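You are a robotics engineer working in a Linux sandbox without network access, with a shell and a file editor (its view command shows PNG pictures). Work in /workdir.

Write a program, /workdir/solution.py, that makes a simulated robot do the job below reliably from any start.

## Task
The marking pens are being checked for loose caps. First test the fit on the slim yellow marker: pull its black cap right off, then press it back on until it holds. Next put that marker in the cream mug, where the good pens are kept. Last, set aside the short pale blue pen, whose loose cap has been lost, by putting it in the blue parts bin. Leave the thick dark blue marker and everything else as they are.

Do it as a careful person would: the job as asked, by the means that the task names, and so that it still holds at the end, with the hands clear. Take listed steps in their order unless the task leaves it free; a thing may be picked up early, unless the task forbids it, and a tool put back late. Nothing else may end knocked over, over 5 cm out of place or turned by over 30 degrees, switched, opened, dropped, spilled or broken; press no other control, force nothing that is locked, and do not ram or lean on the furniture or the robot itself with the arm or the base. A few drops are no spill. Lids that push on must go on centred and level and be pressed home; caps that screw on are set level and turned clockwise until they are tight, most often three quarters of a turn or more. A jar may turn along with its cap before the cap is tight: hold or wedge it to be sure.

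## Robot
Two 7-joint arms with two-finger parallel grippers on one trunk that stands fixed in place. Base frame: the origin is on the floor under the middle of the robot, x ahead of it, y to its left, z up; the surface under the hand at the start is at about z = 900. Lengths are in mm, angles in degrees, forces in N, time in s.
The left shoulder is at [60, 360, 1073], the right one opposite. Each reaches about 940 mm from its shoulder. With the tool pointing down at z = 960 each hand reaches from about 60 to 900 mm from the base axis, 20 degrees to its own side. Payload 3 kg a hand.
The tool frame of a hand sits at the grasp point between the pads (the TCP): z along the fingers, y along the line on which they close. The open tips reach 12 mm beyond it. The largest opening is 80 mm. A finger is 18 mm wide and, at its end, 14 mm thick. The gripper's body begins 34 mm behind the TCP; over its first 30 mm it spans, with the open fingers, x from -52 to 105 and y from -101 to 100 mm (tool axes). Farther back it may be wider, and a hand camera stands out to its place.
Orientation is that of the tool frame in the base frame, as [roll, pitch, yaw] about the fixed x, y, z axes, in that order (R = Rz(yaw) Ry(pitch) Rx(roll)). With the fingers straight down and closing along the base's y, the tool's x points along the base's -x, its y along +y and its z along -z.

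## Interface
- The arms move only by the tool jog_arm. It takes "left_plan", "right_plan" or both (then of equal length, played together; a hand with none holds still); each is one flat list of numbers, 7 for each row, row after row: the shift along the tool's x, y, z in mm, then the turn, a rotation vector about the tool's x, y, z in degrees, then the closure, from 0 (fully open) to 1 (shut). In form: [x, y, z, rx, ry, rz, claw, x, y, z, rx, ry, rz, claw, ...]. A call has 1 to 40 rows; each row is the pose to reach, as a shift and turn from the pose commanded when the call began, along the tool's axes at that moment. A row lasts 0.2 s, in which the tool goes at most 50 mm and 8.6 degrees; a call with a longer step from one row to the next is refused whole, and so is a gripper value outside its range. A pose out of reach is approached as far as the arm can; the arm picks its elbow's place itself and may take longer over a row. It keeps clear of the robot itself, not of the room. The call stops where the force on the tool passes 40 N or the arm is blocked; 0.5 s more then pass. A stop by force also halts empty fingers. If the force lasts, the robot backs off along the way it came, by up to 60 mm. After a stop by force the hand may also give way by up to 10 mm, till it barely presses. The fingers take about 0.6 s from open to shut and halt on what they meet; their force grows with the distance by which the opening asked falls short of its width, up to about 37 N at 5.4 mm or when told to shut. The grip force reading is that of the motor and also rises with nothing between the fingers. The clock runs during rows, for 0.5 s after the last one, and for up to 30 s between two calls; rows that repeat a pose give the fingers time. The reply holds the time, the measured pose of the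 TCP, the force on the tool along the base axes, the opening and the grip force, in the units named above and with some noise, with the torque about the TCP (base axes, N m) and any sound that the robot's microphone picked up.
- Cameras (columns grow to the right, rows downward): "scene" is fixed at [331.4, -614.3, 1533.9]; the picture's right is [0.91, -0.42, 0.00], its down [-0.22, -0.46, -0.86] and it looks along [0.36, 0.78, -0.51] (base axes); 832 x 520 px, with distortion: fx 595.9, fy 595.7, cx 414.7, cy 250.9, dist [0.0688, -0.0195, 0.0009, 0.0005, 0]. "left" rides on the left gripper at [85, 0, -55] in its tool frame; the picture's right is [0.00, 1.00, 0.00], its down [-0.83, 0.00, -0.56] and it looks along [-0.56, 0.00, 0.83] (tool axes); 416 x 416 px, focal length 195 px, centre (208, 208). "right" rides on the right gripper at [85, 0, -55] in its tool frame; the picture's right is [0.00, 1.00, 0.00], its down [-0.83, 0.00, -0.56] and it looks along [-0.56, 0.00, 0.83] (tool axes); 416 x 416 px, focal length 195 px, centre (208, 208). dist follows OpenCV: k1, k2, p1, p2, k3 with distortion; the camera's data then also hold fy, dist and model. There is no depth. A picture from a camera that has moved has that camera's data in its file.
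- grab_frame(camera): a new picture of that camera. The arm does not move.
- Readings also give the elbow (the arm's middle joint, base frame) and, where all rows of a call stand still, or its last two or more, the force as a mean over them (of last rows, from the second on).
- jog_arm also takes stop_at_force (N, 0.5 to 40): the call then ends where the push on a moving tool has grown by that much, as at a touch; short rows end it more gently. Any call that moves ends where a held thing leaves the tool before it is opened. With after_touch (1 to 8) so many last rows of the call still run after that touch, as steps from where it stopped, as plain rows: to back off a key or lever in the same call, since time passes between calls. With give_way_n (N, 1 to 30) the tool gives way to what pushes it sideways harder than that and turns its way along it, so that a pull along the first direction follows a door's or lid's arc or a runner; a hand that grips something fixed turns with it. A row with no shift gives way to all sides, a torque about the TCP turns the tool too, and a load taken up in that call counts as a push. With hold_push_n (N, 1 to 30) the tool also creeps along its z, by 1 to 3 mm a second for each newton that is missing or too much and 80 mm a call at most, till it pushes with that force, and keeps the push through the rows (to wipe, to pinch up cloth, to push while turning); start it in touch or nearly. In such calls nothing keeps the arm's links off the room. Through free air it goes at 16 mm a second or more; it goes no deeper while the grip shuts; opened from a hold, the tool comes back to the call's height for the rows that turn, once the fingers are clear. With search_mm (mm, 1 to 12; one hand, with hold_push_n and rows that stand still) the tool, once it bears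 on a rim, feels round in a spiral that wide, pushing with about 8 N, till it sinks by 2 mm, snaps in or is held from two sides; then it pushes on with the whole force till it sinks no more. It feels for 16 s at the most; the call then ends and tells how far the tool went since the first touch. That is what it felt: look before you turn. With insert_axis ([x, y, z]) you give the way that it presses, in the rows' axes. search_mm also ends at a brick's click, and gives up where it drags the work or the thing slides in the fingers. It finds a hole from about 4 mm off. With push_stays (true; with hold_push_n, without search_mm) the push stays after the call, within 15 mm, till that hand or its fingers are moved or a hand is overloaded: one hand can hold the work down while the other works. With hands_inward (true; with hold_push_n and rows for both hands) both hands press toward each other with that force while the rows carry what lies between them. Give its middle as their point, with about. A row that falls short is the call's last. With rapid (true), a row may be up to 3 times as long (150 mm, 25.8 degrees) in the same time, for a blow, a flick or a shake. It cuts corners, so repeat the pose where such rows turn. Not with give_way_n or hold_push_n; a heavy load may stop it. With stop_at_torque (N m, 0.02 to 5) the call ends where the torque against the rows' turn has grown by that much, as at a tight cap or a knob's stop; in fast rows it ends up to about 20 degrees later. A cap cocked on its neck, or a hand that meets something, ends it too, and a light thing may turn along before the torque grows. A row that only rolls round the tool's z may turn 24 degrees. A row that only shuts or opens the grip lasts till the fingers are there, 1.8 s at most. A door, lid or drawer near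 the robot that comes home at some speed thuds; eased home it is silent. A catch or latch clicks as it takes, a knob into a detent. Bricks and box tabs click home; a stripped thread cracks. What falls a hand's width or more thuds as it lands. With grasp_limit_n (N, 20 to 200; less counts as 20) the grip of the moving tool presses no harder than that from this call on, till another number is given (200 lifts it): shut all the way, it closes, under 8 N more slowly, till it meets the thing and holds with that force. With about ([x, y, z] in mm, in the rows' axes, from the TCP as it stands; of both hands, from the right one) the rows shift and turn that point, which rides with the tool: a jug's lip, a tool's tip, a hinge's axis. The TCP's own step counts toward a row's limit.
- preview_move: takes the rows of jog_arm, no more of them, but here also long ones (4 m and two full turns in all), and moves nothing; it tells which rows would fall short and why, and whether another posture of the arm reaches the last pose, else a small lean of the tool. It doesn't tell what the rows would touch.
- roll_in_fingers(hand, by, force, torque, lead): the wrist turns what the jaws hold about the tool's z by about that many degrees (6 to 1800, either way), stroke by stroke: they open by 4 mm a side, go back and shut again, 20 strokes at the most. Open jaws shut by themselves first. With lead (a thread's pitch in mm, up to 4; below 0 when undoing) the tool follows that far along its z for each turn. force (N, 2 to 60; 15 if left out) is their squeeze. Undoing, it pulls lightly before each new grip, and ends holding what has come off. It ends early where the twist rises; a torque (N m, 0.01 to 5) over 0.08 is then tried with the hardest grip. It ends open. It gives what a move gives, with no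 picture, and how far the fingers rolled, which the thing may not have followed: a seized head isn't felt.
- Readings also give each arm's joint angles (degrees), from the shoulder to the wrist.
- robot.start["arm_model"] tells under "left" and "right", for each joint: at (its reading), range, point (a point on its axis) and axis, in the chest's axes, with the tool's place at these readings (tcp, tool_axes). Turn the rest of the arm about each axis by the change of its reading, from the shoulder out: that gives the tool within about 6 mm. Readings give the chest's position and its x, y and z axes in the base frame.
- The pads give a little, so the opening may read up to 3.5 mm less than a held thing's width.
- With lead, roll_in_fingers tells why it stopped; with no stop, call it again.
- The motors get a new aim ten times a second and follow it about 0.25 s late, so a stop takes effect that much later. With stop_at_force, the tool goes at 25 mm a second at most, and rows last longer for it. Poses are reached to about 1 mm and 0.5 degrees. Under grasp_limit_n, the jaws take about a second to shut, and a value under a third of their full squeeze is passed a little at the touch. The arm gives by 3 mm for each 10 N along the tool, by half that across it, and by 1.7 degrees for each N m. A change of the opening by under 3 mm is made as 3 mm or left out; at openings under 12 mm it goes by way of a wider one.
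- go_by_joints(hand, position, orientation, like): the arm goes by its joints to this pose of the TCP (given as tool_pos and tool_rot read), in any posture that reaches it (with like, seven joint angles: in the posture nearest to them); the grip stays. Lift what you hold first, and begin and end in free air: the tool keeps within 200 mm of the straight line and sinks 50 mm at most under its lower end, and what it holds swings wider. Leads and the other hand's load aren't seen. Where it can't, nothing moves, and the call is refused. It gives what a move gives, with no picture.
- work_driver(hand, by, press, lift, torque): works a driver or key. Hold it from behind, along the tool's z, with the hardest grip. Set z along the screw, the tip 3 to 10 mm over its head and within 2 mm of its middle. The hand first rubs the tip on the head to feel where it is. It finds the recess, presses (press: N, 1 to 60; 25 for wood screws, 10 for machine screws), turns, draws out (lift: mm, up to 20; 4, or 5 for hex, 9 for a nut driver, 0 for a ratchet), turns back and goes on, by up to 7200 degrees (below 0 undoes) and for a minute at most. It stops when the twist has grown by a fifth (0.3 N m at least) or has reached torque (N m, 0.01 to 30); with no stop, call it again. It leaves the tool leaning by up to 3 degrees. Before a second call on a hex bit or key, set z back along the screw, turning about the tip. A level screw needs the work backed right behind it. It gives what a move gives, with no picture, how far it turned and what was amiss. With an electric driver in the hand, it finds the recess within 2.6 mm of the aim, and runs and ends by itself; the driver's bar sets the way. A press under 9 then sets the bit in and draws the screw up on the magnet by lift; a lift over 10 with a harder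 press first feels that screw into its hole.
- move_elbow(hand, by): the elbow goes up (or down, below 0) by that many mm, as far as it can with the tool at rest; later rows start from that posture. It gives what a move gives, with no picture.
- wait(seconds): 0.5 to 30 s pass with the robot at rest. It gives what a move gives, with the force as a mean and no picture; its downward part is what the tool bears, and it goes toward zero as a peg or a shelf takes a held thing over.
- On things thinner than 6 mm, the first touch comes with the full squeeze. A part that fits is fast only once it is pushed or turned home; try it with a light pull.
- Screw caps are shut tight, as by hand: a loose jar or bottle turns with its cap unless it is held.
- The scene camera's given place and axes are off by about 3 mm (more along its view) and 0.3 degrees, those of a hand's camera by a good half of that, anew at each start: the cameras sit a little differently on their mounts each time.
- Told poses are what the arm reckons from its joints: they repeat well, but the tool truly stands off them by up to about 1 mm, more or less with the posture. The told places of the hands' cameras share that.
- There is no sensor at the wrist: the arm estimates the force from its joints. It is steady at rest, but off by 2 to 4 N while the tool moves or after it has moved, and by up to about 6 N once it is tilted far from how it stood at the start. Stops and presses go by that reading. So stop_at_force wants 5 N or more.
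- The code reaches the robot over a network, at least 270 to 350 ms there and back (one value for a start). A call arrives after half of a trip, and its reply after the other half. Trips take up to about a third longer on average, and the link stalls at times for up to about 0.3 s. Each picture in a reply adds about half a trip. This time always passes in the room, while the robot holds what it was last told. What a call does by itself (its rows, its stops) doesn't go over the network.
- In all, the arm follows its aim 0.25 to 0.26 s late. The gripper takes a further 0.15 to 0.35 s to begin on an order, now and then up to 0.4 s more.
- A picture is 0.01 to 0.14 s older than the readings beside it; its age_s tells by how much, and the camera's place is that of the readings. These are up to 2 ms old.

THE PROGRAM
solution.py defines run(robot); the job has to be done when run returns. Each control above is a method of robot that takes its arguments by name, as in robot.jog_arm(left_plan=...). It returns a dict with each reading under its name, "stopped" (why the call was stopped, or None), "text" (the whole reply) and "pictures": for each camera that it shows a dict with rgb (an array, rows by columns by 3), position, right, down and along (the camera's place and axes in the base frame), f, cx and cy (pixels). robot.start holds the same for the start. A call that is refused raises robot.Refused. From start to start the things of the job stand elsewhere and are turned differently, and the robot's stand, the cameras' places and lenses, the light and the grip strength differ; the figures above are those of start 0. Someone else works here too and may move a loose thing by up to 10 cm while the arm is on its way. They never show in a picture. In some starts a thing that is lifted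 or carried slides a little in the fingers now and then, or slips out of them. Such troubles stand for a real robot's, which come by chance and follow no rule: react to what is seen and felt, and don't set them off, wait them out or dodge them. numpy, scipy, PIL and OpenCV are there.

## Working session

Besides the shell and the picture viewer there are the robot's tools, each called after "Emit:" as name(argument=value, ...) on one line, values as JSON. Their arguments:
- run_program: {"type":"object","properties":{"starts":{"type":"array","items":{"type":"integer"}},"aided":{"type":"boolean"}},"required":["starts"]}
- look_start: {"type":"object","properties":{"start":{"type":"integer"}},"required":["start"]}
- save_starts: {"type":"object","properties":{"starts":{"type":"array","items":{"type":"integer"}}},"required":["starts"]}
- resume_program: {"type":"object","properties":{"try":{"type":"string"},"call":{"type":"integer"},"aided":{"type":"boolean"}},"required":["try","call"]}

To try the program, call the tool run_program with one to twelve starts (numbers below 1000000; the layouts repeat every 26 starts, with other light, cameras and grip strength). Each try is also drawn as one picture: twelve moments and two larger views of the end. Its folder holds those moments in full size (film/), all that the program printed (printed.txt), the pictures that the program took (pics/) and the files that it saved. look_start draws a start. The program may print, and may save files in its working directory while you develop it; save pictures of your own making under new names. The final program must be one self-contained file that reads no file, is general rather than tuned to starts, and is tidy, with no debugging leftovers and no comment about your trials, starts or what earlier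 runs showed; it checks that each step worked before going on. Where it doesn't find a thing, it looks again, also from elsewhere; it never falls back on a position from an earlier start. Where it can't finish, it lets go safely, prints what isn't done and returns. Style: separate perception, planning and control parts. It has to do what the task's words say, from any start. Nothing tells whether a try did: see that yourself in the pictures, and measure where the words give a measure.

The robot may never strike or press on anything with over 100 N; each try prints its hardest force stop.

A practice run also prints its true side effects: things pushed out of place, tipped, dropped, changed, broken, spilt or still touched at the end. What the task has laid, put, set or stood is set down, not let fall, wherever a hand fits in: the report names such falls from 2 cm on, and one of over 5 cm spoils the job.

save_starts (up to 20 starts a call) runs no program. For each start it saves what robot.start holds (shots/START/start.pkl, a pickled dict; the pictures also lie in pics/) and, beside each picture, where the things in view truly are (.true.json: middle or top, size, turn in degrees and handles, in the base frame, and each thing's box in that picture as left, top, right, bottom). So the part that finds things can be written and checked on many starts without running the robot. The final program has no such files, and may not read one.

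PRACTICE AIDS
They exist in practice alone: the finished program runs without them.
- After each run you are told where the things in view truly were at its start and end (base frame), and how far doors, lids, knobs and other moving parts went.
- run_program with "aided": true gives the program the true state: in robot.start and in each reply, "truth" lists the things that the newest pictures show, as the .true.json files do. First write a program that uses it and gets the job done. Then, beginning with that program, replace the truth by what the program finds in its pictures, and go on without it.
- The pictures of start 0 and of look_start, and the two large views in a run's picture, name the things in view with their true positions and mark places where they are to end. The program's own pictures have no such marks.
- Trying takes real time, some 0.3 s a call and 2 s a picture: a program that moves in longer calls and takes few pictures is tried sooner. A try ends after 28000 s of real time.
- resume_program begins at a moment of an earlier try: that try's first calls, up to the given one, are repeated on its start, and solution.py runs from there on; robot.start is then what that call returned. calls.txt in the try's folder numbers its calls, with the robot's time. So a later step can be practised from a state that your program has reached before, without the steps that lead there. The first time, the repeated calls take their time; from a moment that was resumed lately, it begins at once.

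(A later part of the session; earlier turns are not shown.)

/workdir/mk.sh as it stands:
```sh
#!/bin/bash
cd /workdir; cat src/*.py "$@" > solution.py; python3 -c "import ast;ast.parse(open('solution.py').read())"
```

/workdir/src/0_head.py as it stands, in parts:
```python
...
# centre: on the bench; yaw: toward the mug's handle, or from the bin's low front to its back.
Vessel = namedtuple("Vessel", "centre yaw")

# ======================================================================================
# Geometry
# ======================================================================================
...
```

```bash
cd /workdir && sed -n 520,700p src/3_control.py; cat runs/043_start129/log.txt | cut -c1-170 | head -120
```

```text
            self.update_bin_plan([overlap])
        raise Setback("the pen could not be brought low enough in the bin")

    # ---- the two halves of the task ----

    def regain_cap(self):
        """After a setback in the test, get the cap into the left hand if it has come off."""
        if self.rig.holds("left"):
            return
        marker, _, view = self.measure(MARKER)
        if is_uncapped(view, marker):
            self.take_end(CAP, self.present(CAP), LOOSE_CAP_OVERLAP)
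            self.let_left_have(CAP)

    def test_cap(self, end, cap_is_off):
        """Pull the cap off, unless it is off already, and press it on; ends with it in the left hand."""
        rig = self.rig
        self.cap_in_doubt = True
        if cap_is_off:
            fit = CapFit(rig, taking_pose(rig.pose("right"), end, self.overlap))
        else:
            end = self.take_end(MARKER, end, CAP_OVERLAP)
            fit = CapFit(rig, rig.pose("left"))
            fit.pull_off()
        fit.press_home()
        self.cap_in_doubt, self.cap_tested = False, True
        slid = fit.shift() * [1, 0, 1]
        if cap_is_off or np.linalg.norm(slid) > 3.0:
            rig.grip("left", 40.0)
            rig.slide("left", -CAP_OVERLAP - 25.0, 20.0)
            self.take_end(MARKER, end + slid / 2, CAP_OVERLAP)

    def deal_with_marker(self):
        if self.cap_in_doubt:
            self.regain_cap()
        cap_is_off = self.rig.holds("left")
        end = self.present(MARKER)
        if self.cap_tested:
            self.take_end(MARKER, end, CAP_OVERLAP)
        else:
            self.test_cap(end, cap_is_off)
        self.let_left_have(MARKER)
        self.stand_in_mug()

    def marker_is_done(self):
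        if not self.cap_tested:
            return False
        self.rig.move(left=self.mug_entry().at_height(HIGH_Z))
        return marker_in_mug(self.look_at_mug(), self.mug)

    def deal_with_pen(self):
        if not self.bin_views:
            self.rig.move(left=bin_look_pose(self.bin))
            self.look_at_bin()
        self.update_bin_plan(TAIL_OVERLAPS)
        self.take_end(FLUX_PEN, self.present(FLUX_PEN), self.bin_plan.overlap)
        self.let_left_have(FLUX_PEN)
        self.pen_carried = True
        self.lower_into_bin()

    def pen_is_done(self):
        if not self.pen_carried:
            return False
        self.rig.move(left=bin_check_pose(self.bin))
        return pen_in_bin(self.look_at_bin(), self.bin)

    # ---- setbacks ----

    def clear_hands(self, keep_cap=False):
        """Take both hands out of the way, see the bench afresh and lay down what they still hold."""
        rig = self.rig
        both_hold = rig.holds("left") and rig.holds("right")
        if both_hold and np.linalg.norm(rig.pose("left").position - rig.pose("right").position) < 85.0:
            rig.grip("left", 45.0)
        first, second = sorted(SIDES, key=rig.holds)
        with suppress(Setback):  # the second hand may be in its way
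            rig.withdraw(first)
        rig.withdraw(second)
        rig.withdraw(first)
        for side in ("right", "left"):
            if rig.holds(side):
                views = {camera: rig.look(camera) for camera in ("scene", *SIDES)}
                if keep_cap and side == "left" and not both_hold and not barrel_in_hand(views["left"]):
                    continue
                self.set_down(side, laying_pose(side, bare_spot(views.values(), self.mug, self.station)))
                rig.park(side)

    def recover(self):
        self.clear_hands(keep_cap=self.cap_in_doubt)
        self.look_at_vessels()

    def accomplish(self, step, is_done):
        """Carry out a step until it is seen to be done, beginning afresh after a setback."""
        action = step
        for _ in range(24):
            try:
                action()
                if is_done():
                    return
                action = step
            except Setback as setback:
                print(f"Setback: {setback}.")
                action = self.recover
        raise Impasse("there were too many setbacks")


def run(robot):
    job = Job(Rig(robot))
    remaining = ["test the marker's cap and put the marker in the mug", "put the pale blue pen in the bin"]
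    try:
        job.accomplish(job.survey, job.is_surveyed)
        job.accomplish(job.deal_with_marker, job.marker_is_done)
        remaining.pop(0)
        job.accomplish(job.deal_with_pen, job.pen_is_done)
        remaining.pop(0)
    except (Setback, Impasse) as trouble:
        print(f"Stopping, because {trouble}.")
    for _ in range(3):
        try:
            job.clear_hands()
            break
        except Setback as trouble:
            print(f"Setback while clearing the hands: {trouble}.")
    print("Not done: " + "; ".join(remaining) + "." if remaining else "The job is done.")
1 t7 L[681.7,221.8,1125] F[1,-2,1] w80.0 r[558.1,-233.5,1333.7] F[1,0,0] w80.0  
2 PIC p01_left 
= look_at_mug mug [682.2,226.9] bin [847.1,58.2,14.2]
> present
> measure
= plan_grasp right [590.6,15,913,25] 35 True pen [596,17.5]
go_by_joints left [6,-23,1,115,1,88,8]
3 t10 l[480.5,300.4,1260] F[0,-0,1] w80.0 r[558.3,-233.2,1333.6] F[1,1,0] w80.0  
4 t13 l[480.6,300.7,1260.2] F[0,-1,0] w80.0 R[613.3,25.7,1045.3] F[1,0,-0] w80.0  
5 PIC p02_right 
= plan_grasp right [592.7,10.9,913,25.2] 35 True pen [598.2,13.5]
> try_grasp
6 t16 l[480.5,300.3,1260.2] F[0,-1,0] w80.0 R[613.4,25.7,1045.4] F[1,0,0] w34.5  
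7 t17 l[480.9,300.8,1260] F[1,-0,0] w80.0 R[592.9,11,1040.8] F[2,1,0] w34.5  
8 t21 l[480.4,300.3,1260.3] F[1,0,1] w80.0 R[592.8,10.6,956] F[0,0,2] w34.5  
9 PIC p03_right 
= still_lies_there True
10 t24 l[480.4,300.3,1260.3] F[1,0,0] w80.0 R[592.6,10.8,913.1] F[0,0,0] w34.5  
11 t26 l[480.5,300.3,1260.2] F[1,0,0] w80.0 R[592.7,10.7,912.7] F[0,0,-0] w18.2  
12 t28 l[480.7,300.3,1260.2] F[1,0,0] w80.0 R[592.4,10.9,1042.3] F[1,0,-0] w18.2  
13 t32 L[545.4,146.2,1177.7] F[1,2,1] w80.0 R[545.9,8,1044.7] F[1,1,1] w18.2  
> take_end
14 t34 L[545.7,146.1,1178] F[1,2,0] w0.0 r[546.4,7.5,1045] F[1,1,1] w18.2  
15 t36 L[545.3,84.8,1115.5] F[-0,-0,0] w0.0 r[546.1,7.7,1045.2] F[1,1,2] w18.2  
16 t38 L[546.1,68.2,1098.5] F[0,1,2] w0.0 r[546,6.6,1044.2] F[1,0,1] w18.2 STOP 
17 t39 L[546.3,67.3,1097.7] F[1,2,2] w0.0 r[546.7,5.2,1043.4] F[-1,-1,0] w18.2 STOP 
18 t40 L[546.3,71.6,1104.2] F[1,1,1] w0.0 r[546.6,5.2,1043.5] F[-0,0,1] w18.2  
19 t42 L[546.4,71.7,1104.2] F[1,1,1] w41.4 r[546.5,5.3,1043.5] F[-0,0,1] w18.2  
20 t44 L[546,47.6,1078.9] F[-0,2,-0] w41.4 r[546.5,5.3,1043.5] F[0,0,1] w18.2  
21 t46 L[545.9,47.8,1078.9] F[-1,2,-0] w16.3 r[546.7,5.3,1043.5] F[0,0,1] w18.2  
> pull_off
22 t50 L[546.3,89.9,1121.7] F[-0,0,-1] w16.3 r[546.5,5.4,1043.5] F[0,2,1] w18.2  heard: pop
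> press_home
23 t51 L[545.2,78.4,1108.6] F[1,2,-0] w16.3 r[546.4,5.6,1043.6] F[-0,2,1] w18.2  
24 t55 L[545.2,53.5,1084.4] F[1,1,-1] w16.3 r[546.3,4.9,1042.1] F[-1,2,1] w18.2 STOP 
25 t70 L[545.8,49,1074.3] F[-0,1,0] w16.3 r[546.8,2.5,1038.7] F[-1,1,1] w18.2 STOP the left tool went since the first touch: [-0.3, -2.6, -7.8] heard: snap
26 t88 L[549.6,46.1,1071.1] F[-5,9,4] w16.3 r[549.6,-1.4,1037.7] F[3,-6,-4] w18.2  the left tool went since the first touch: [3.6, -1.4, -1.7]
= find_neck None gap 2.2 x 4.2
27 t89 L[550.3,43.9,1069] F[-5,14,9] w16.3 r[550.1,-3.5,1035.8] F[4,-11,-8] w18.2  
28 t91 L[549,48.1,1073] F[-4,4,-1] w16.3 r[549,0.8,1039.9] F[4,-2,2] w18.2  
29 t92 L[548.3,49.9,1074.7] F[-3,0,-4] w16.3 r[548.4,2.6,1041.2] F[3,2,5] w18.2  
30 t94 L[548.9,48.3,1073.3] F[-4,4,-2] w16.3 r[548.9,1.2,1039.9] F[4,-2,3] w18.2  
= press True gap 1.9 x 4.1
31 t96 L[548.8,49.3,1072.7] F[1,2,-1] w40.5 r[546.9,2.3,1038.5] F[1,0,2] w18.2  
32 t98 L[549.8,84.7,1111.6] F[0,1,-1] w40.5 r[547,2.3,1038.4] F[0,0,2] w18.2  
> take_end
33 t100 L[549.7,84.5,1111.5] F[-0,1,-1] w0.0 r[546.9,2.3,1038.5] F[0,0,2] w18.2  
34 t100 L[547.7,82.2,1106.4] F[-0,0,0] w0.0 r[547,2.3,1038.4] F[0,0,2] w18.2  
35 t103 L[547.5,63.9,1089.8] F[-1,1,0] w0.0 r[547.6,1.4,1037.5] F[-0,1,0] w18.2 STOP 
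36 t104 L[548.1,62.6,1088.7] F[-1,2,-1] w0.0 r[548,0,1036.3] F[-0,1,1] w18.2 STOP 
37 t105 L[547.9,69.1,1093.5] F[-0,1,-1] w0.0 r[548.1,-0.1,1036.3] F[-0,2,1] w18.2  
38 t107 L[547.9,69.1,1093.5] F[-1,1,-1] w40.7 r[548.1,-0.1,1036.2] F[-0,1,1] w18.2  
39 t110 L[547.8,42.8,1069.4] F[-0,2,-1] w40.7 r[548,0,1036.3] F[-0,1,1] w18.2  
40 t112 L[547.8,43,1069.5] F[-1,2,-1] w16.3 r[548.3,-0.1,1036.2] F[1,1,1] w18.2  
> let_left_have
41 t113 l[548,43,1069.4] F[-0,2,-1] w16.3 R[548.3,-0.1,1036.2] F[-0,1,1] w41.2  
42 t114 l[548.1,43.1,1069.4] F[-0,2,-1] w16.3 R[547.3,-41.9,1079] F[1,1,0] w41.2  
43 t116 L[547.7,42.9,1125.2] F[-0,1,-2] w16.3 R[547.4,-104.1,1144.3] F[1,1,-0] w41.2  
go_by_joints right [-8,-26,21,106,9,98,13]
44 t120 l[547.6,42.8,1124.9] F[-0,1,-2] w16.3 r[439.8,-210.2,1319.9] F[1,0,-0] w41.2  
> stand_in_mug
45 t123 L[683,227.2,1125.4] F[0,1,0] w16.3 r[439.8,-210.3,1319.8] F[1,0,-0] w41.2  
46 PIC p04_left 
= look_at_mug mug [682.8,226.9] bin [847.1,58.2,14.2]
47 t125 L[682.7,226.1,1087.8] F[-1,1,1] w16.3 r[439.7,-210.1,1319.8] F[1,0,-1] w41.2  
48 t130 L[683.5,226.8,988.8] F[1,0,1] w16.3 r[439.8,-210.1,1319.8] F[1,1,-1] w41.2 STOP 
49 t131 L[683.4,226.6,988.8] F[1,0,1] w16.3 r[439.8,-210.2,1319.8] F[1,1,-0] w41.2 STOP 
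50 t133 L[683.4,226.6,988.7] F[1,0,0] w27.4 r[439.8,-210.1,1319.8] F[1,1,-0] w41.2  
51 t134 L[683.5,228.2,1125.3] F[1,2,0] w27.4 r[439.9,-210.1,1319.8] F[0,1,-0] w41.2  
52 t136 L[683,226.1,1124.1] F[0,2,1] w27.4 r[439.8,-210.1,1319.8] F[0,1,-0] w41.2  
53 PIC p05_left 
= look_at_mug mug [685.6,222.4] bin [847.1,58.2,14.2]
= marker_in_mug True
54 t138 L[687.7,118.9,1230.3] F[1,0,-1] w27.4 r[439.7,-210,1319.9] F[1,2,0] w41.2  
55 PIC p06_left 
56 PIC p07_scene 
= look_at_bin mug [685.6,222.4] bin [844.8,58.2,14.2]
= plan_bin_entry [866,97,962,-75,22,17] ov25.0 fall 25.1
> present
> measure
= plan_grasp right [537.2,-124.5,913,214.3] 39 True pen [523.1,-134.1]
go_by_joints left [9,-23,-0,115,-0,88,8]
57 t147 l[480.5,300,1260.1] F[2,0,1] w27.4 r[439.7,-210.2,1319.8] F[0,1,0] w41.2  
58 t153 l[480.5,299.9,1260] F[1,0,1] w27.4 R[488.6,-165.3,1147.1] F[0,0,0] w41.2  
59 t156 l[480.5,300,1260.1] F[1,-0,0] w27.4 R[516.4,-138.2,1044.4] F[-0,0,1] w41.2  
60 PIC p08_right 
= plan_grasp right [532.6,-126.2,913,213.7] 39 True pen [518.5,-135.6]
> try_grasp
61 t158 l[480.7,300,1260] F[1,-0,-0] w27.4 R[516.4,-138.3,1045.6] F[-0,0,1] w38.2  
62 t159 l[480.3,299.8,1260.1] F[0,-1,0] w27.4 R[532.9,-125.7,1041.7] F[-0,-0,0] w38.2  
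63 t164 l[480.3,299.6,1260.1] F[1,-1,1] w27.4 R[532.9,-126.2,954.7] F[1,0,2] w38.2  
64 PIC p09_right 
= still_lies_there True
65 t167 l[480.3,299.6,1260.1] F[1,-0,0] w27.4 R[532.2,-126.3,913] F[-0,1,2] w38.2  
66 t169 l[480.4,299.6,1260] F[1,-1,0] w27.4 R[532.2,-126.1,913.4] F[-0,1,2] w22.5  
67 t170 l[480.8,299.6,1259.8] F[1,-0,0] w27.4 R[532.3,-126,1041.7] F[1,0,-0] w22.5  
68 t176 L[545.5,127.4,1161.3] F[0,1,-0] w27.4 R[546.1,7.8,1045] F[1,0,1] w22.5  
> take_end
69 t178 L[545.5,127.8,1160.7] F[0,1,-0] w0.0 r[546.3,7.6,1044.7] F[1,0,1] w22.3  
70 t180 L[545.9,66.2,1098.6] F[-1,2,1] w0.0 r[546.1,7.7,1044.8] F[0,0,1] w22.3  
71 t182 L[546.2,44.2,1077.9] F[-1,2,1] w0.0 r[546.5,6.4,1043.8] F[-1,1,1] w22.3 STOP 
72 t184 L[546.2,43.6,1076.1] F[-0,2,1] w0.0 r[546.5,5.5,1042.3] F[-0,0,1] w22.3 STOP 
73 t185 L[545.8,48.7,1081.9] F[-0,1,-1] w0.0 r[546.8,5.1,1042.5] F[-0,1,1] w22.3  
74 t187 L[546,48.9,1081.8] F[0,0,-1] w44.9 r[546.7,5.2,1042.4] F[-0,1,1] w22.3  
75 t189 L[546.4,25.7,1059.3] F[0,2,-0] w44.9 r[546.7,5.2,1042.4] F[-0,1,1] w22.3  
76 t191 L[545.9,25.7,1059.6] F[-2,1,0] w23.2 r[547.4,4.9,1042.3] F[2,1,0] w22.3  
> let_left_have
77 t192 l[546.4,25.7,1059.4] F[0,1,-0] w23.2 R[546.1,5,1042.4] F[-0,1,1] w45.3  
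78 t194 l[546.6,25.8,1059.4] F[0,1,-1] w23.2 R[545.9,-37,1085.1] F[0,2,0] w45.3  
79 t195 L[546.6,25.8,1124] F[1,1,-1] w23.2 R[546.5,-100.6,1149] F[0,1,0] w45.3  
go_by_joints right [-6,-25,20,106,8,98,13]
80 t199 l[546.8,25.7,1124.7] F[0,1,-1] w23.2 r[439.9,-210,1319.8] F[1,1,-0] w45.3  
> lower_into_bin
= plan_bin_entry [866,97,962,-75,22,17] ov24.85218186082715 fall 25.1
81 t208 L[808.5,51.6,1096.2] F[0,0,-0] w23.2 r[440.1,-210.1,1319.9] F[0,0,0] w45.3  
82 PIC p10_left 
83 PIC p11_scene 
= look_at_bin mug [685.6,222.4] bin [845.4,60.5,14.6]
84 t217 L[866.3,99.6,963.2] F[1,-0,0] w23.2 r[439.9,-210,1320] F[0,-0,-0] w45.3 STOP 
85 t218 L[866.2,99.4,963.3] F[1,-1,0] w23.2 r[439.9,-210,1319.9] F[0,0,-0] w45.3 STOP 
```

```bash
cd /workdir && python3 - <<'E'
p='src/0_head.py'
s=open(p).read()
s=s.replace('Vessel = namedtuple("Vessel", "centre yaw")\n\n# ====','Vessel = namedtuple("Vessel", "centre yaw")\n\n\n# ====')
open(p,'w').write(s)
E
./mk.sh && wc -l solution.py && grep -n -i -E "truth|open\(|pickle|imwrite|savez|dev/|trial|start [0-9]" solution.py; python3 -m pyflakes solution.py 2>&1 | head; awk 'length>110' solution.py | wc -l; tail -22 solution.py; md5sum solution.py; cp solution.py final_candidate.py
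```

```text
1674 solution.py
python3.13: No module named pyflakes
0
                action = self.recover
        raise Impasse("there were too many setbacks")


def run(robot):
    job = Job(Rig(robot))
    remaining = ["test the marker's cap and put the marker in the mug", "put the pale blue pen in the bin"]
    try:
        job.accomplish(job.survey, job.is_surveyed)
        job.accomplish(job.deal_with_marker, job.marker_is_done)
        remaining.pop(0)
        job.accomplish(job.deal_with_pen, job.pen_is_done)
        remaining.pop(0)
    except (Setback, Impasse) as trouble:
        print(f"Stopping, because {trouble}.")
    for _ in range(3):
        try:
            job.clear_hands()
            break
        except Setback as trouble:
            print(f"Setback while clearing the hands: {trouble}.")
    print("Not done: " + "; ".join(remaining) + "." if remaining else "The job is done.")
b6eb49a1f4b2276e8d437bd7628471b7  solution.py
```

```bash
cd /workdir && cat src/1_perc.py
```

```text
# ======================================================================================
# Perception
# ======================================================================================

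class View:
    """One picture, undistorted and white-balanced, with a mask of what the hand leaves free."""

    def __init__(self, picture, hand=None, gains=None, mount_error=(0.0, 0.0, 0.0)):
        self.axes = np.array([picture["right"], picture["down"], picture["along"]], float)
        self.position = np.array(picture["position"], float) + np.asarray(mount_error) @ self.axes
        self.hand = hand
        self.focal = np.array([picture["f"], picture.get("fy", picture["f"])], float)
        self.middle = np.array([picture["cx"], picture["cy"]], float) - 0.5
        rgb = np.ascontiguousarray(picture["rgb"][:, :, :3])
        if "dist" in picture:
            matrix = np.array([[self.focal[0], 0, self.middle[0]],
                               [0, self.focal[1], self.middle[1]], [0, 0, 1]])
            rgb = cv2.undistort(rgb, matrix, np.array(picture["dist"], float))
        rgb = cv2.GaussianBlur(rgb.astype(np.float32), (0, 0), 0.7)
        self.free = (rgb.max(axis=2) > 0).astype(np.float32)
        if hand is not None:
            self._hide_hand()
        bench = self._bench_colour(rgb)
        self.gains = bench.mean() / bench * [0.98, 1.0, 1.02] if gains is None else gains
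        self.rgb = (rgb * self.gains).astype(np.float32)
        self.value = self.rgb.max(axis=2)
        self.bench_level = float(bench.mean())
        self._maps = {}

    def _hide_hand(self):
        gap = self.hand.opening / 2 - 1.5
        parts = [corners((-30, -150, -50), (22, 150, -32))]
        for side in (1, -1):
            tip = corners((-11, gap, -14), (11, gap + 18, 15)) * [1, side, 1]
            root = corners((-13, gap + 9, -36), (13, gap + 34, -19)) * [1, side, 1]
            parts.append(np.vstack([tip, root]))
        for part in parts:
            pixels = np.round(self.project(self.hand.pose.to_base(part))).astype(np.int32)
            cv2.fillConvexPoly(self.free, cv2.convexHull(pixels), 0.0)
        self.free[max(pixels[:, 1].max(), 0):] = 0.0

    def without(self, *shapes):
        """A copy in which the convex outlines of these sets of points count as hidden."""
        view = copy(self)
        view.free = self.free.copy()
        for points in shapes:
            ahead = points[(points - self.position) @ self.axes[2] > 30.0]
            if len(ahead):
                pixels = np.round(self.project(ahead)).astype(np.int32)
                cv2.fillConvexPoly(view.free, cv2.convexHull(pixels), 0.0)
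        return view

    def _bench_colour(self, rgb):
        rows, columns = np.nonzero(self.free[::4, ::4])
        colours = rgb[::4, ::4][rows, columns]
        on_bench = in_work_area(self.on_level(np.c_[columns, rows] * 4.0, BENCH_Z))
        on_bench &= np.ptp(colours, axis=1) < 0.45 * colours.max(axis=1)
        colours = colours[on_bench] if on_bench.sum() > 200 else colours
        level = colours.mean(axis=1)
        low, high = np.percentile(level, [15, 65])
        return np.maximum(np.median(colours[(level >= low) & (level <= high)], axis=0), 1.0)

    def project(self, points):
        seen = (np.asarray(points) - self.position) @ self.axes.T
        pixels = seen[..., :2] / np.maximum(seen[..., 2:], 1e-3) * self.focal + self.middle
        return np.clip(pixels, -3000.0, 3000.0)

    def on_level(self, pixels, z):
        rays = np.c_[(pixels - self.middle) / self.focal, np.ones(len(pixels))] @ self.axes
        return self.position + rays * ((z - self.position[2]) / np.minimum(rays[:, 2:], -1e-3))

    @staticmethod
    def sample(image, pixels):
        grid = np.ascontiguousarray(pixels, np.float32).reshape(-1, 1, 2)
        values = np.concatenate([cv2.remap(image, grid[i:i + 30000], None, cv2.INTER_LINEAR)
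                                 for i in range(0, len(grid), 30000)])
        return values.reshape(pixels.shape[:-1] + image.shape[2:])

    def at(self, image, points):
        return self.sample(image, self.project(points))

    def bright_colour(self, points):
        """The mean colour at these points, balanced the less the nearer the camera is to clipping it."""
        raw = self.at(self.rgb, points) / self.gains
        return (raw * self.gains ** ramp(raw.max(axis=1, keepdims=True), 255, 200)).mean(axis=0)

    def likeness(self, colour):
        """How well each pixel fits the named colour, from 0 to 1."""
        if colour not in self._maps:
            self._maps[colour] = self._rate(colour).astype(np.float32)
        return self._maps[colour]

    def _rate(self, colour):
        red, green, blue = np.moveaxis(self.rgb / (self.value[..., None] + 4.0), 2, 0)
        level = self.value / self.bench_level
        if colour == "yellow":
            strength = (np.minimum(red, green) - blue) * self.value
            return ramp(strength, 12, 75) * ramp(green - red, -0.2, -0.1) * ramp(green - red, 0.3, 0.2) \
                * ramp(np.minimum(red, green) - blue, 0.15, 0.3)
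        if colour == "pale":
            return ramp(level, 1.3, 2.3) * ramp(red - blue, 0.25, 0.12)
        if colour == "black":  # as dark as the bench, but without its blue tinge
            warmth = np.log((self.rgb[..., 0] + 8.0) / (self.rgb[..., 2] + 8.0))
            around = cv2.medianBlur(np.clip(400 * warmth + 128, 0, 255).astype(np.uint8), 71)
            excess = cv2.GaussianBlur(warmth - (around - 128.0) / 400, (0, 0), 0.8)
            halo = ramp(cv2.dilate(excess, np.ones((7, 7))), 0.26, 0.36)
            return ramp(excess, 0.015, 0.065) * (1.0 - halo) * ramp(level, 3.0, 2.2)
        if colour == "green":
            return ramp(green - red, 0.12, 0.22) * ramp(green - blue, 0.08, 0.16) * ramp(level, 0.5, 0.8)
        if colour == "blue":
            return ramp(blue - red, 0.28, 0.5) * ramp(green - red, 0.02, 0.1)
        return ramp(red - blue, 0.05, 0.15) * ramp(red - blue, 0.56, 0.44) \
            * ramp(red - green, 0.17, 0.11) * ramp(level, 0.8, 1.3)

    def outline_contrast(self, colour, points, reach=1.5):
        """Colour just inside the points' convex outline less that just outside, and the share seen."""
        hull = cv2.convexHull(self.project(points).astype(np.float32))[:, 0]
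        ring = np.vstack([hull, hull[:1]])
        run = np.r_[0.0, np.cumsum(np.linalg.norm(np.diff(ring, axis=0), axis=1))]
        if len(hull) < 3 or run[-1] < 8:
            return 0.0, 0.0
        stations = (np.arange(120) + 0.5) * run[-1] / 120
        side = np.minimum(np.searchsorted(run, stations) - 1, len(hull) - 1)
        along = np.diff(ring, axis=0)[side] / np.maximum(np.diff(run)[side, None], 1e-6)
        edge = ring[side] + along * (stations - run[side])[:, None]
        outward = along[:, ::-1] * [1, -1]
        pixels = edge + np.array([-1, -0.4, 0.4, 1])[:, None, None] * reach * outward
        seen = self.sample(self.free, pixels).min(axis=0)
        contrast = np.array([0.5, 0.5, -0.5, -0.5]) @ self.sample(self.likeness(colour), pixels)
        return float((contrast * seen).mean()), float(seen.mean())


def find_mount_error(view):
    """How far a hand camera is off its told place, along its own axes, from its own two pads."""
    x, y, z = PAD_CORNER
    reach = np.linspace(2.0, 15.0, 10)[:, None]
    edges = [([x, y, z] + reach * [0, 0, 1], np.array([0.0, 0.8, 0.0])),
             ([x, y, z] + reach * [-1, 0, 0], np.array([0.0, 0.6, -0.6]))]
    pad, finger = (np.vstack([(line + sign * across + [0, view.hand.opening / 2, 0]) * [1, side, 1]
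                              for line, across in edges for side in (1, -1)]) for sign in (-1, 1))
    pad, finger = view.hand.pose.to_base(pad), view.hand.pose.to_base(finger)
    shade = np.log(view.value + 25.0)

    def score(error):
        shift = np.asarray(error) @ view.axes
        return float((view.at(shade, finger - shift) - view.at(shade, pad - shift)).mean())
    start = max(product(np.arange(-6.0, 6.1, 1.5), repeat=3), key=score)
    error, contrast = climb(score, start, [0.75] * 3, 4)
    return error if contrast > 0.2 else np.zeros(3)


def in_work_area(points):
    (x0, x1), (y0, y1) = WORK_AREA
    return (points[..., 0] > x0) & (points[..., 0] < x1) & (points[..., 1] > y0) & (points[..., 1] < y1)


def fit_outline(views, colour, shape, start, steps, reaches=(6.0, 3.0, 1.5)):
    """Move shape(parameters) until its outline lies on the colour's edge in all views.

    Returns the parameters and the mean contrast along the visible outline."""
    best, steps = np.array(start, float), np.array(steps, float)
    for reach in reaches:
        def score(parameters):
            points = shape(parameters)
            return sum(view.outline_contrast(colour, points, reach)[0] for view in views)
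        best, _ = climb(score, best, steps * reach, 3)
    contrast, seen = np.sum([view.outline_contrast(colour, shape(best), 3.0) for view in views], axis=0)
    return best, contrast / max(seen, 0.7)


# ---- pens ----

def barrel_points(kind, pen, tapered=True):
    half, radius = kind.barrel / 2, kind.radius
    tail = radius - (3.0 if tapered else 1.0)
    rings = np.vstack([circle(tail, -half), circle(radius, 6 - half), circle(radius, half)])
    side = unit(np.cross(pen.axis, [0.3, 0.2, 1.0]))
    return pen.centre + rings @ np.array([side, np.cross(pen.axis, side), pen.axis])


def lying_pen(kind, parameters):
    return Pen(np.array([parameters[0], parameters[1], BENCH_Z + kind.radius]), heading(parameters[2]))


def standing_pen(kind, parameters):
    return Pen(np.array([parameters[0], parameters[1], BENCH_Z + kind.barrel / 2]), UP)


def is_standing(pen):
    return pen.axis[2] > 0.5


def fit_lying_pen(view, kind, pen, tapered=True, reaches=(3.0, 1.5)):
    pixel = np.linalg.norm(pen.centre - view.position) / view.focal[0]
    best, quality = fit_outline([view], kind.colour,
                                lambda p: barrel_points(kind, lying_pen(kind, p), tapered),
                                [pen.centre[0], pen.centre[1], bearing(pen.axis)],
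                                [0.6 * pixel, 0.6 * pixel, 1.2 * pixel], reaches)
    return lying_pen(kind, best), quality


def fit_standing_pen(view, kind, foot):
    pixel = np.linalg.norm(foot - view.position) / view.focal[0]
    best, quality = fit_outline([view], kind.colour,
                                lambda p: barrel_points(kind, standing_pen(kind, p)),
                                foot[:2], [0.6 * pixel] * 2, (3.0, 1.5))
    return standing_pen(kind, best), quality


def crosswise(view, pen):
    return unit(np.cross(pen.axis, pen.centre - view.position)) if is_standing(pen) \
        else np.cross(UP, pen.axis)


def head_evidence(view, kind, pen):
    """How much the strip ahead of the barrel, where the cap or nib is, differs from the bench."""
    across = crosswise(view, pen)
    stations = pen.centre + np.outer(kind.barrel / 2 + np.linspace(4, kind.head - 2, 14), pen.axis)
    strip = stations[:, None] + np.outer(np.linspace(-0.45, 0.45, 5) * kind.radius, across)
    beside = stations[:, None] + np.outer([-22, -18, -15, 15, 18, 22], across)
    bench = np.median(view.at(view.value, beside)) + 5.0
    difference = np.log((view.at(view.value, strip) + 5.0) / bench)
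    return float((np.minimum(np.abs(difference), 0.7) * view.at(view.free, strip)).mean())


def cap_match(view, cap):
    """From 0 to 1: whether this is a dark, glossy thing on plain bench, and not the pale pen's head."""
    axes = np.array([cap.axis, crosswise(view, cap)])
    grid = np.array(list(product(np.linspace(-1, 1, 9), repeat=2)))
    body = view.at(view.value, cap.centre + (grid * [14.0, 7.5]) @ axes)
    ring = view.at(view.value, cap.centre + (circle(1.0, 0.0, 32)[:, :2] * [30.0, 21.0]) @ axes)
    bench = np.median(ring) + 1.0
    plain = (np.abs(np.log((ring + 1.0) / bench)) < 0.45).mean()
    nearby = np.vstack([circle(radius, BENCH_Z + FLUX_PEN.radius, 32) for radius in (20, 25, 30)])
    pale = view.at(view.likeness("pale"), nearby + cap.centre * [1, 1, 0]).mean()
    return float(ramp(plain, 0.6, 0.85) * ramp(pale, 0.1, 0.05) * ramp(body.std() / bench, 0.05, 0.09)
                 * ramp(abs(np.log(bench / view.bench_level)), 0.9, 0.7)
                 * ramp(np.percentile(body, 15) / bench, 1.02, 0.92))


def colour_match(view, kind, pen):
    """From 0 to 1; low for look-alikes such as a sponge's side, a display, a label or a lilac cap."""
    if kind is CAP:
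        return cap_match(view, pen)
    grid = np.array(list(product(np.linspace(-1, 1, 15), np.linspace(-1, 1, 7))))
    axes = np.array([pen.axis, crosswise(view, pen)])
    around = pen.centre + (grid * [0.5 * kind.barrel + 14, kind.radius + 10]) @ axes
    if kind.colour == "yellow":
        return float(ramp(view.at(view.likeness("green"), around).mean(), 0.1, 0.03))
    body = pen.centre + (grid * [0.45 * kind.barrel, 0.7 * kind.radius]) @ axes
    red, green, blue = view.bright_colour(body)
    bluish = (2 * blue - red - green) / (blue + 1.0)
    tip = pen.centre + np.outer(kind.barrel / 2 + np.linspace(0.55, 1.1, 8) * kind.head, pen.axis)
    tip_colours = view.at(view.rgb, tip)
    brass = ramp((tip_colours[:, 0] - tip_colours[:, 2]).max() / view.bench_level, 0.15, 0.4)
    match = brass * ramp(bluish, -0.14, -0.08)
    if not is_standing(pen):
        match = max(match, ramp(bluish, -0.08, 0.02))
    blue_around = view.at(view.likeness("blue"), around).mean()
    return float(match * ramp(bluish, 0.45, 0.3) * ramp(blue_around, 0.14, 0.06))


def read_as_lying(view, kind, guess):
    pen, _ = fit_lying_pen(view, kind, guess, tapered=False)
    reverse = Pen(pen.centre, -pen.axis)
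    if head_evidence(view, kind, reverse) > head_evidence(view, kind, pen):
        pen = reverse
    return fit_lying_pen(view, kind, pen, reaches=(1.5,))


def read_as_standing(view, kind, outline):
    nearest = outline[np.linalg.norm(outline - view.position, axis=1).argmin()]
    foot = nearest + kind.radius * heading(bearing(nearest - view.position))
    return fit_standing_pen(view, kind, foot)


def find_pens(view, kind):
    """Pens of this kind that lie or stand on the bench, as (quality, pen), the best first."""
    mask = ((view.likeness(kind.colour) > 0.5) & (view.free > 0.5)).astype(np.uint8)
    mask = cv2.morphologyEx(mask, cv2.MORPH_CLOSE, np.ones((5, 5), np.uint8))
    found = []
    for contour in cv2.findContours(mask, cv2.RETR_EXTERNAL, cv2.CHAIN_APPROX_NONE)[0]:
        outline = view.on_level(contour[:, 0].astype(float), BENCH_Z + kind.radius)
        middle, size, angle = cv2.minAreaRect(outline[:, :2].astype(np.float32))
        length, width = max(size) / kind.barrel, min(size) / kind.radius
        if len(contour) < 14 or not (in_work_area(np.array(middle)) and 0.4 < length < 2.6
                                     and 0.8 < width < 3.8):
            continue
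        fits = [read_as_standing(view, kind, outline)]
        if 0.7 < length < 1.6 or kind is CAP:
            guess = lying_pen(kind, [*middle, angle if size[0] > size[1] else angle + 90])
            fits.append(read_as_lying(view, kind, guess))
        pen, quality = max(fits, key=lambda fit: fit[1])
        quality *= colour_match(view, kind, pen)
        if quality > (0.5 if is_standing(pen) else 0.35):
            found.append((quality, pen))
    return sorted(found, key=lambda item: -item[0])


def find_pens_close_by(view, kind):
    return [pen for quality, pen in find_pens(view, kind) if quality > kind.least_match]


def still_lies_there(view, kind, pen):
    """Whether a view from just above the pen shows it where it was measured."""
    seen, quality = fit_lying_pen(view, kind, pen)
    shift = seen.centre - pen.centre
    return quality > 0.3 and abs(shift @ np.cross(UP, pen.axis)) < 6.0 and abs(shift @ pen.axis) < 14.0


def is_same_place(kind, pen, other):
    """Whether two sightings agree; a cap looks alike either way round."""
    alignment = abs(pen.axis @ other.axis) if kind is CAP else pen.axis @ other.axis
    return np.linalg.norm(pen.centre - other.centre) < (10 if is_standing(pen) else 30) and alignment > 0.9


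def locate_pen(views, kind, misses):
    """Places of the pen, the best supported first; outlying ones have to show in two views.

    Places that have twice been among the misses are left out."""
    sightings = [(quality, pen) for view in views for quality, pen in find_pens(view, kind)
                 if sum(np.linalg.norm(pen.centre - miss) < 25 for miss in misses) < 2]

    def support(item):
        return [quality for quality, other in sightings
                if np.linalg.norm(other.centre - item[1].centre) < 15]
    places = []
    for item in sorted(sightings, key=lambda item: item[0] + sum(support(item)), reverse=True):
        pen = item[1]
        plausible = len(support(item)) > 1 or np.linalg.norm(pen.centre - SHARED_MIDDLE) < SHARED_RADIUS
        if plausible and all(np.linalg.norm(pen.centre - other.centre) > 25 for other in places):
            places.append(pen)
    return places


def is_uncapped(view, marker):
    """Whether the marker shows its white neck."""
    grid = np.array(list(product(MARKER.barrel / 2 + np.linspace(6, 13, 8), np.linspace(-3.5, 3.5, 5))))
    neck = view.at(view.value, marker.centre + grid @ [marker.axis, crosswise(view, marker)])
    return np.percentile(neck, 35) > 1.6 * view.bench_level


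def mouth_area(view, cap):
    """The dark area, in square mm, of the end that would be the cap's mouth; its top is smaller."""
    grid = np.array(list(product(np.arange(-11.0, 11.5), np.arange(-20.0, 20.5))))
    end = cap.centre - CAP.barrel / 2 * cap.axis + grid @ [crosswise(view, cap), UP]
    bench = np.median(view.at(view.value, cap.centre + circle(30.0, -CAP.radius)))
    return float(ramp(view.at(view.value, end) / bench, 0.4, 0.15).sum())


# ---- mug and bin ----

MUG_SHAPE = np.vstack([circle(MUG_RADIUS, MUG_RIM_Z, 36), circle(MUG_RADIUS - 1.5, BENCH_Z + 8, 36),
                       circle(MUG_RADIUS - 5, BENCH_Z, 36)])
MUG_HANDLE = np.array([[52, 0, 979], [62, 0, 976], [69, 0, 967], [72, 0, 955], [69, 0, 943],
                       [62, 0, 934], [52, 0, 929]], float)
BIN_SHAPE = np.vstack([corners((-x, -y, z), (x, y, z)) for x, y, z in (
    (BIN_HALF_LENGTH, BIN_HALF_WIDTH - 4, BIN_RIM_Z), (BIN_HALF_LENGTH - 4, BIN_HALF_WIDTH, BIN_RIM_Z),
    (BIN_HALF_LENGTH - 4, BIN_HALF_WIDTH - 8, BENCH_Z), (BIN_HALF_LENGTH - 8, BIN_HALF_WIDTH - 4, BENCH_Z))])


def placed(points, vessel):
    return points @ turn("z", vessel.yaw).T + [vessel.centre[0], vessel.centre[1], 0.0]


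def vessel_at(x, y, yaw=0.0):
    return Vessel(np.array([x, y, BENCH_Z]), float(yaw))


def without_vessels(view, mug, parts_bin):
    """The view less the mug and the bin, whose colours would merge with a pen that lies by them."""
    handle = (MUG_HANDLE[:, None] + corners((-16, -8, -7), (7, 8, 7))).reshape(-1, 3)
    return view.without(placed(MUG_SHAPE * [1.06, 1.06, 1.0], mug), placed(handle, mug),
                        placed(BIN_SHAPE, parts_bin))


def filled_places(views, colour, radius, top, count):
    """Places on the bench where an upright cylinder would have this colour in most views."""
    x, y = np.meshgrid(np.arange(*WORK_AREA[0], 10.0), np.arange(*WORK_AREA[1], 10.0), indexing="ij")
    inside = np.vstack([circle(radius, z, 7) for z in np.linspace(BENCH_Z + 12, top - 8, 3)])
    points = np.stack([x, y, 0 * x], axis=-1)[:, :, None] + inside
    votes = np.zeros(x.shape)
    for view in views:
        seen = view.at(view.free, points)
        filled = (view.at(view.likeness(colour), points) * seen + 0.35 * (1 - seen)).mean(axis=2)
        votes += np.log(filled + 0.08)
    peaks = np.argwhere(votes == maximum_filter(votes, 7))
    peaks = sorted(map(tuple, peaks), key=lambda peak: -votes[peak])[:count]
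    return [(x[peak], y[peak]) for peak in peaks]


def handle_yaw(views, centre):
    def evidence(yaw):
        total = 0.0
        for view in views:
            body = cv2.convexHull(view.project(placed(MUG_SHAPE, Vessel(centre, 0))).astype(np.float32))
            pixels = view.project(placed(MUG_HANDLE, Vessel(centre, yaw)))
            clear = [cv2.pointPolygonTest(body, (float(u), float(v)), True) < -1.5 for u, v in pixels]
            match = view.sample(view.likeness("cream"), pixels) * \
                ramp(view.sample(view.value, pixels) / view.bench_level, 1.3, 1.9)
            total += ((match - 0.5) * view.sample(view.free, pixels) * clear).sum()
        return total
    return float(max(np.arange(-180, 180, 4.0), key=evidence))


def fit_mug(views, centre, reaches=(6.0, 3.0, 1.5)):
    best, quality = fit_outline(views, "cream", lambda p: MUG_SHAPE + [p[0], p[1], 0.0],
                                centre[:2], [1.5, 1.5], reaches)
    return np.array([best[0], best[1], BENCH_Z]), quality


def find_mug(views):
    fits = [fit_mug(views, place) for place in filled_places(views, "cream", 28, MUG_RIM_Z, 6)]
    centre, quality = max(fits, key=lambda fit: fit[1])
    return Vessel(centre, handle_yaw(views, centre)) if quality > 0.3 else None


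def bin_faces():
    length, width = BIN_HALF_LENGTH - 2, BIN_HALF_WIDTH - 2
    return [corners((-length, side, BENCH_Z), (length, side, BIN_RIM_Z)) for side in (-width, width)] + [
        corners((length, -width, BENCH_Z), (length, width, BIN_RIM_Z)),
        corners((-length, -width, BENCH_Z), (-length, width, BIN_LIP_Z)),
        corners((-length, -width, BENCH_Z), (length, width, BENCH_Z))]


def front_evidence(view, vessel):
    """How well the picture agrees with this end being the low, labelled front."""
    def paint(image, points, value):
        pixels = np.round(view.project(placed(points, vessel))).astype(np.int32)
        cv2.fillConvexPoly(image, cv2.convexHull(pixels), value)
    gaps = np.zeros(view.free.shape, np.float32)
    paint(gaps, BIN_SHAPE, 1.0)
    gaps = cv2.erode(gaps, np.ones((5, 5), np.uint8))
    for face in bin_faces():
        paint(gaps, face, 0.0)
    if (view.position - vessel.centre) @ heading(vessel.yaw) < -BIN_HALF_LENGTH:
        paint(gaps, corners((-116, -45, 938), (-116, 45, 962)), 1.0)
    return float((gaps * view.free * (0.5 - view.likeness("blue"))).sum())


def fit_bin(views, start, reaches=(6.0, 3.0, 1.5)):
    best, quality = fit_outline(views, "blue", lambda p: placed(BIN_SHAPE, vessel_at(*p)),
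                                start, [1.5, 1.5, 1.0], reaches)
    return vessel_at(*best), quality


def orient_bin(views, vessel):
    return max((vessel, Vessel(vessel.centre, wrap(vessel.yaw + 180))),
               key=lambda option: sum(front_evidence(view, option) for view in views))


def find_bin(views):
    fits = [fit_bin(views, (x, y, yaw), (14.0, 6.0))
            for x, y in filled_places(views, "blue", 55, BIN_RIM_Z, 2) for yaw in (0, 45, 90, 135)]
    vessel, _ = max(fits, key=lambda fit: fit[1])
    vessel, quality = fit_bin(views, (*vessel.centre[:2], vessel.yaw))
    return orient_bin(views, vessel) if quality > 0.3 else None


def follow_bin(views, known):
    """The bin near its known place, from which it may have been shifted but not turned round."""
    places = [known.centre[:2], *filled_places(views, "blue", 55, BIN_RIM_Z, 2)]
    fits = [fit_bin(views, (*places[0], known.yaw))]
    fits += [fit_bin(views, (*place, known.yaw), (14.0, 6.0, 3.0, 1.5)) for place in places]
    vessel, quality = max(fits, key=lambda fit: fit[1] + 0.03 * (fit is fits[0]))
    return vessel if quality > 0.3 else None


def displacement(before, after):
    """How far a vessel's corners have moved at most."""
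    swing = np.radians(abs(wrap(after.yaw - before.yaw))) * BIN_HALF_LENGTH
    return float(np.linalg.norm(after.centre - before.centre) + swing)


# ---- checks ----

def area_of(view, image, outline):
    """The area, in pixels, that a likeness image covers within the outline of these points."""
    inside = np.zeros(view.free.shape, np.float32)
    cv2.fillConvexPoly(inside, cv2.convexHull(np.round(view.project(outline)).astype(np.int32)), 1.0)
    return float((image * inside * view.free).sum())


def barrel_in_hand(view):
    """Whether a yellow barrel sticks out ahead of the fingers."""
    points = np.array(list(product([0.0], np.linspace(-4, 4, 5), np.linspace(25, 70, 10))))
    return view.at(view.likeness("yellow"), view.hand.pose.to_base(points)).mean() > 0.4


def marker_in_mug(view, mug):
    """Whether the cream inside of the mug shows a yellow barrel or a black cap."""
    red, green, blue = np.moveaxis(view.rgb / (view.value[..., None] + 4.0), 2, 0)
    yellow = ramp(np.minimum(red, green) - blue, 0.4, 0.5) * ramp(green - red, -0.25, -0.15)
    dark = ramp(view.value / view.bench_level, 0.8, 0.6)
    mouth = placed(circle(MUG_RADIUS - 7, MUG_RIM_Z), mug)
    return area_of(view, np.maximum(yellow, dark), mouth) > 120


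def pen_in_bin(view, parts_bin):
    """Whether a narrow patch in the bin is much paler than the blue right round it."""
    length, width = BIN_HALF_LENGTH - 8, BIN_HALF_WIDTH - 8
    floor = corners((-length, -width, BIN_FLOOR_Z), (length, width, BIN_FLOOR_Z + 20))
    paler = cv2.morphologyEx(np.log(view.rgb[..., 0] + 10.0), cv2.MORPH_TOPHAT, np.ones((27, 27)))
    return area_of(view, ramp(paler, 0.55, 0.75), placed(floor, parts_bin)) > 150


def bare_spot(views, mug, near):
    """The emptiest patch of bench near a given place; one view that shows a point bare will do."""
    patch = np.vstack([circle(radius, BENCH_Z) for radius in range(8, 100, 8)])
    weights = 110.0 - np.hypot(patch[:, 0], patch[:, 1])
    maps = [(view, view.free * (np.abs(np.log((view.value + 1) / view.bench_level)) < 0.5),
             view.free * (view.likeness("black") > 0.7)) for view in views]

    def clutter(spot):
        bare = np.max([view.at(plain, patch + spot) for view, plain, _ in maps], axis=0)
        dark = np.mean([view.at(black, patch + spot) for view, _, black in maps], axis=0)
        return np.average(1 - bare + dark, weights=weights) + np.linalg.norm(spot - near) / 12000 \
            + ramp(np.linalg.norm((mug.centre - spot)[:2]), 210, 140)
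    return min((near + [x, y, 0.0] for x in range(-90, 41, 15) for y in range(-120, 61, 15)), key=clutter)
```

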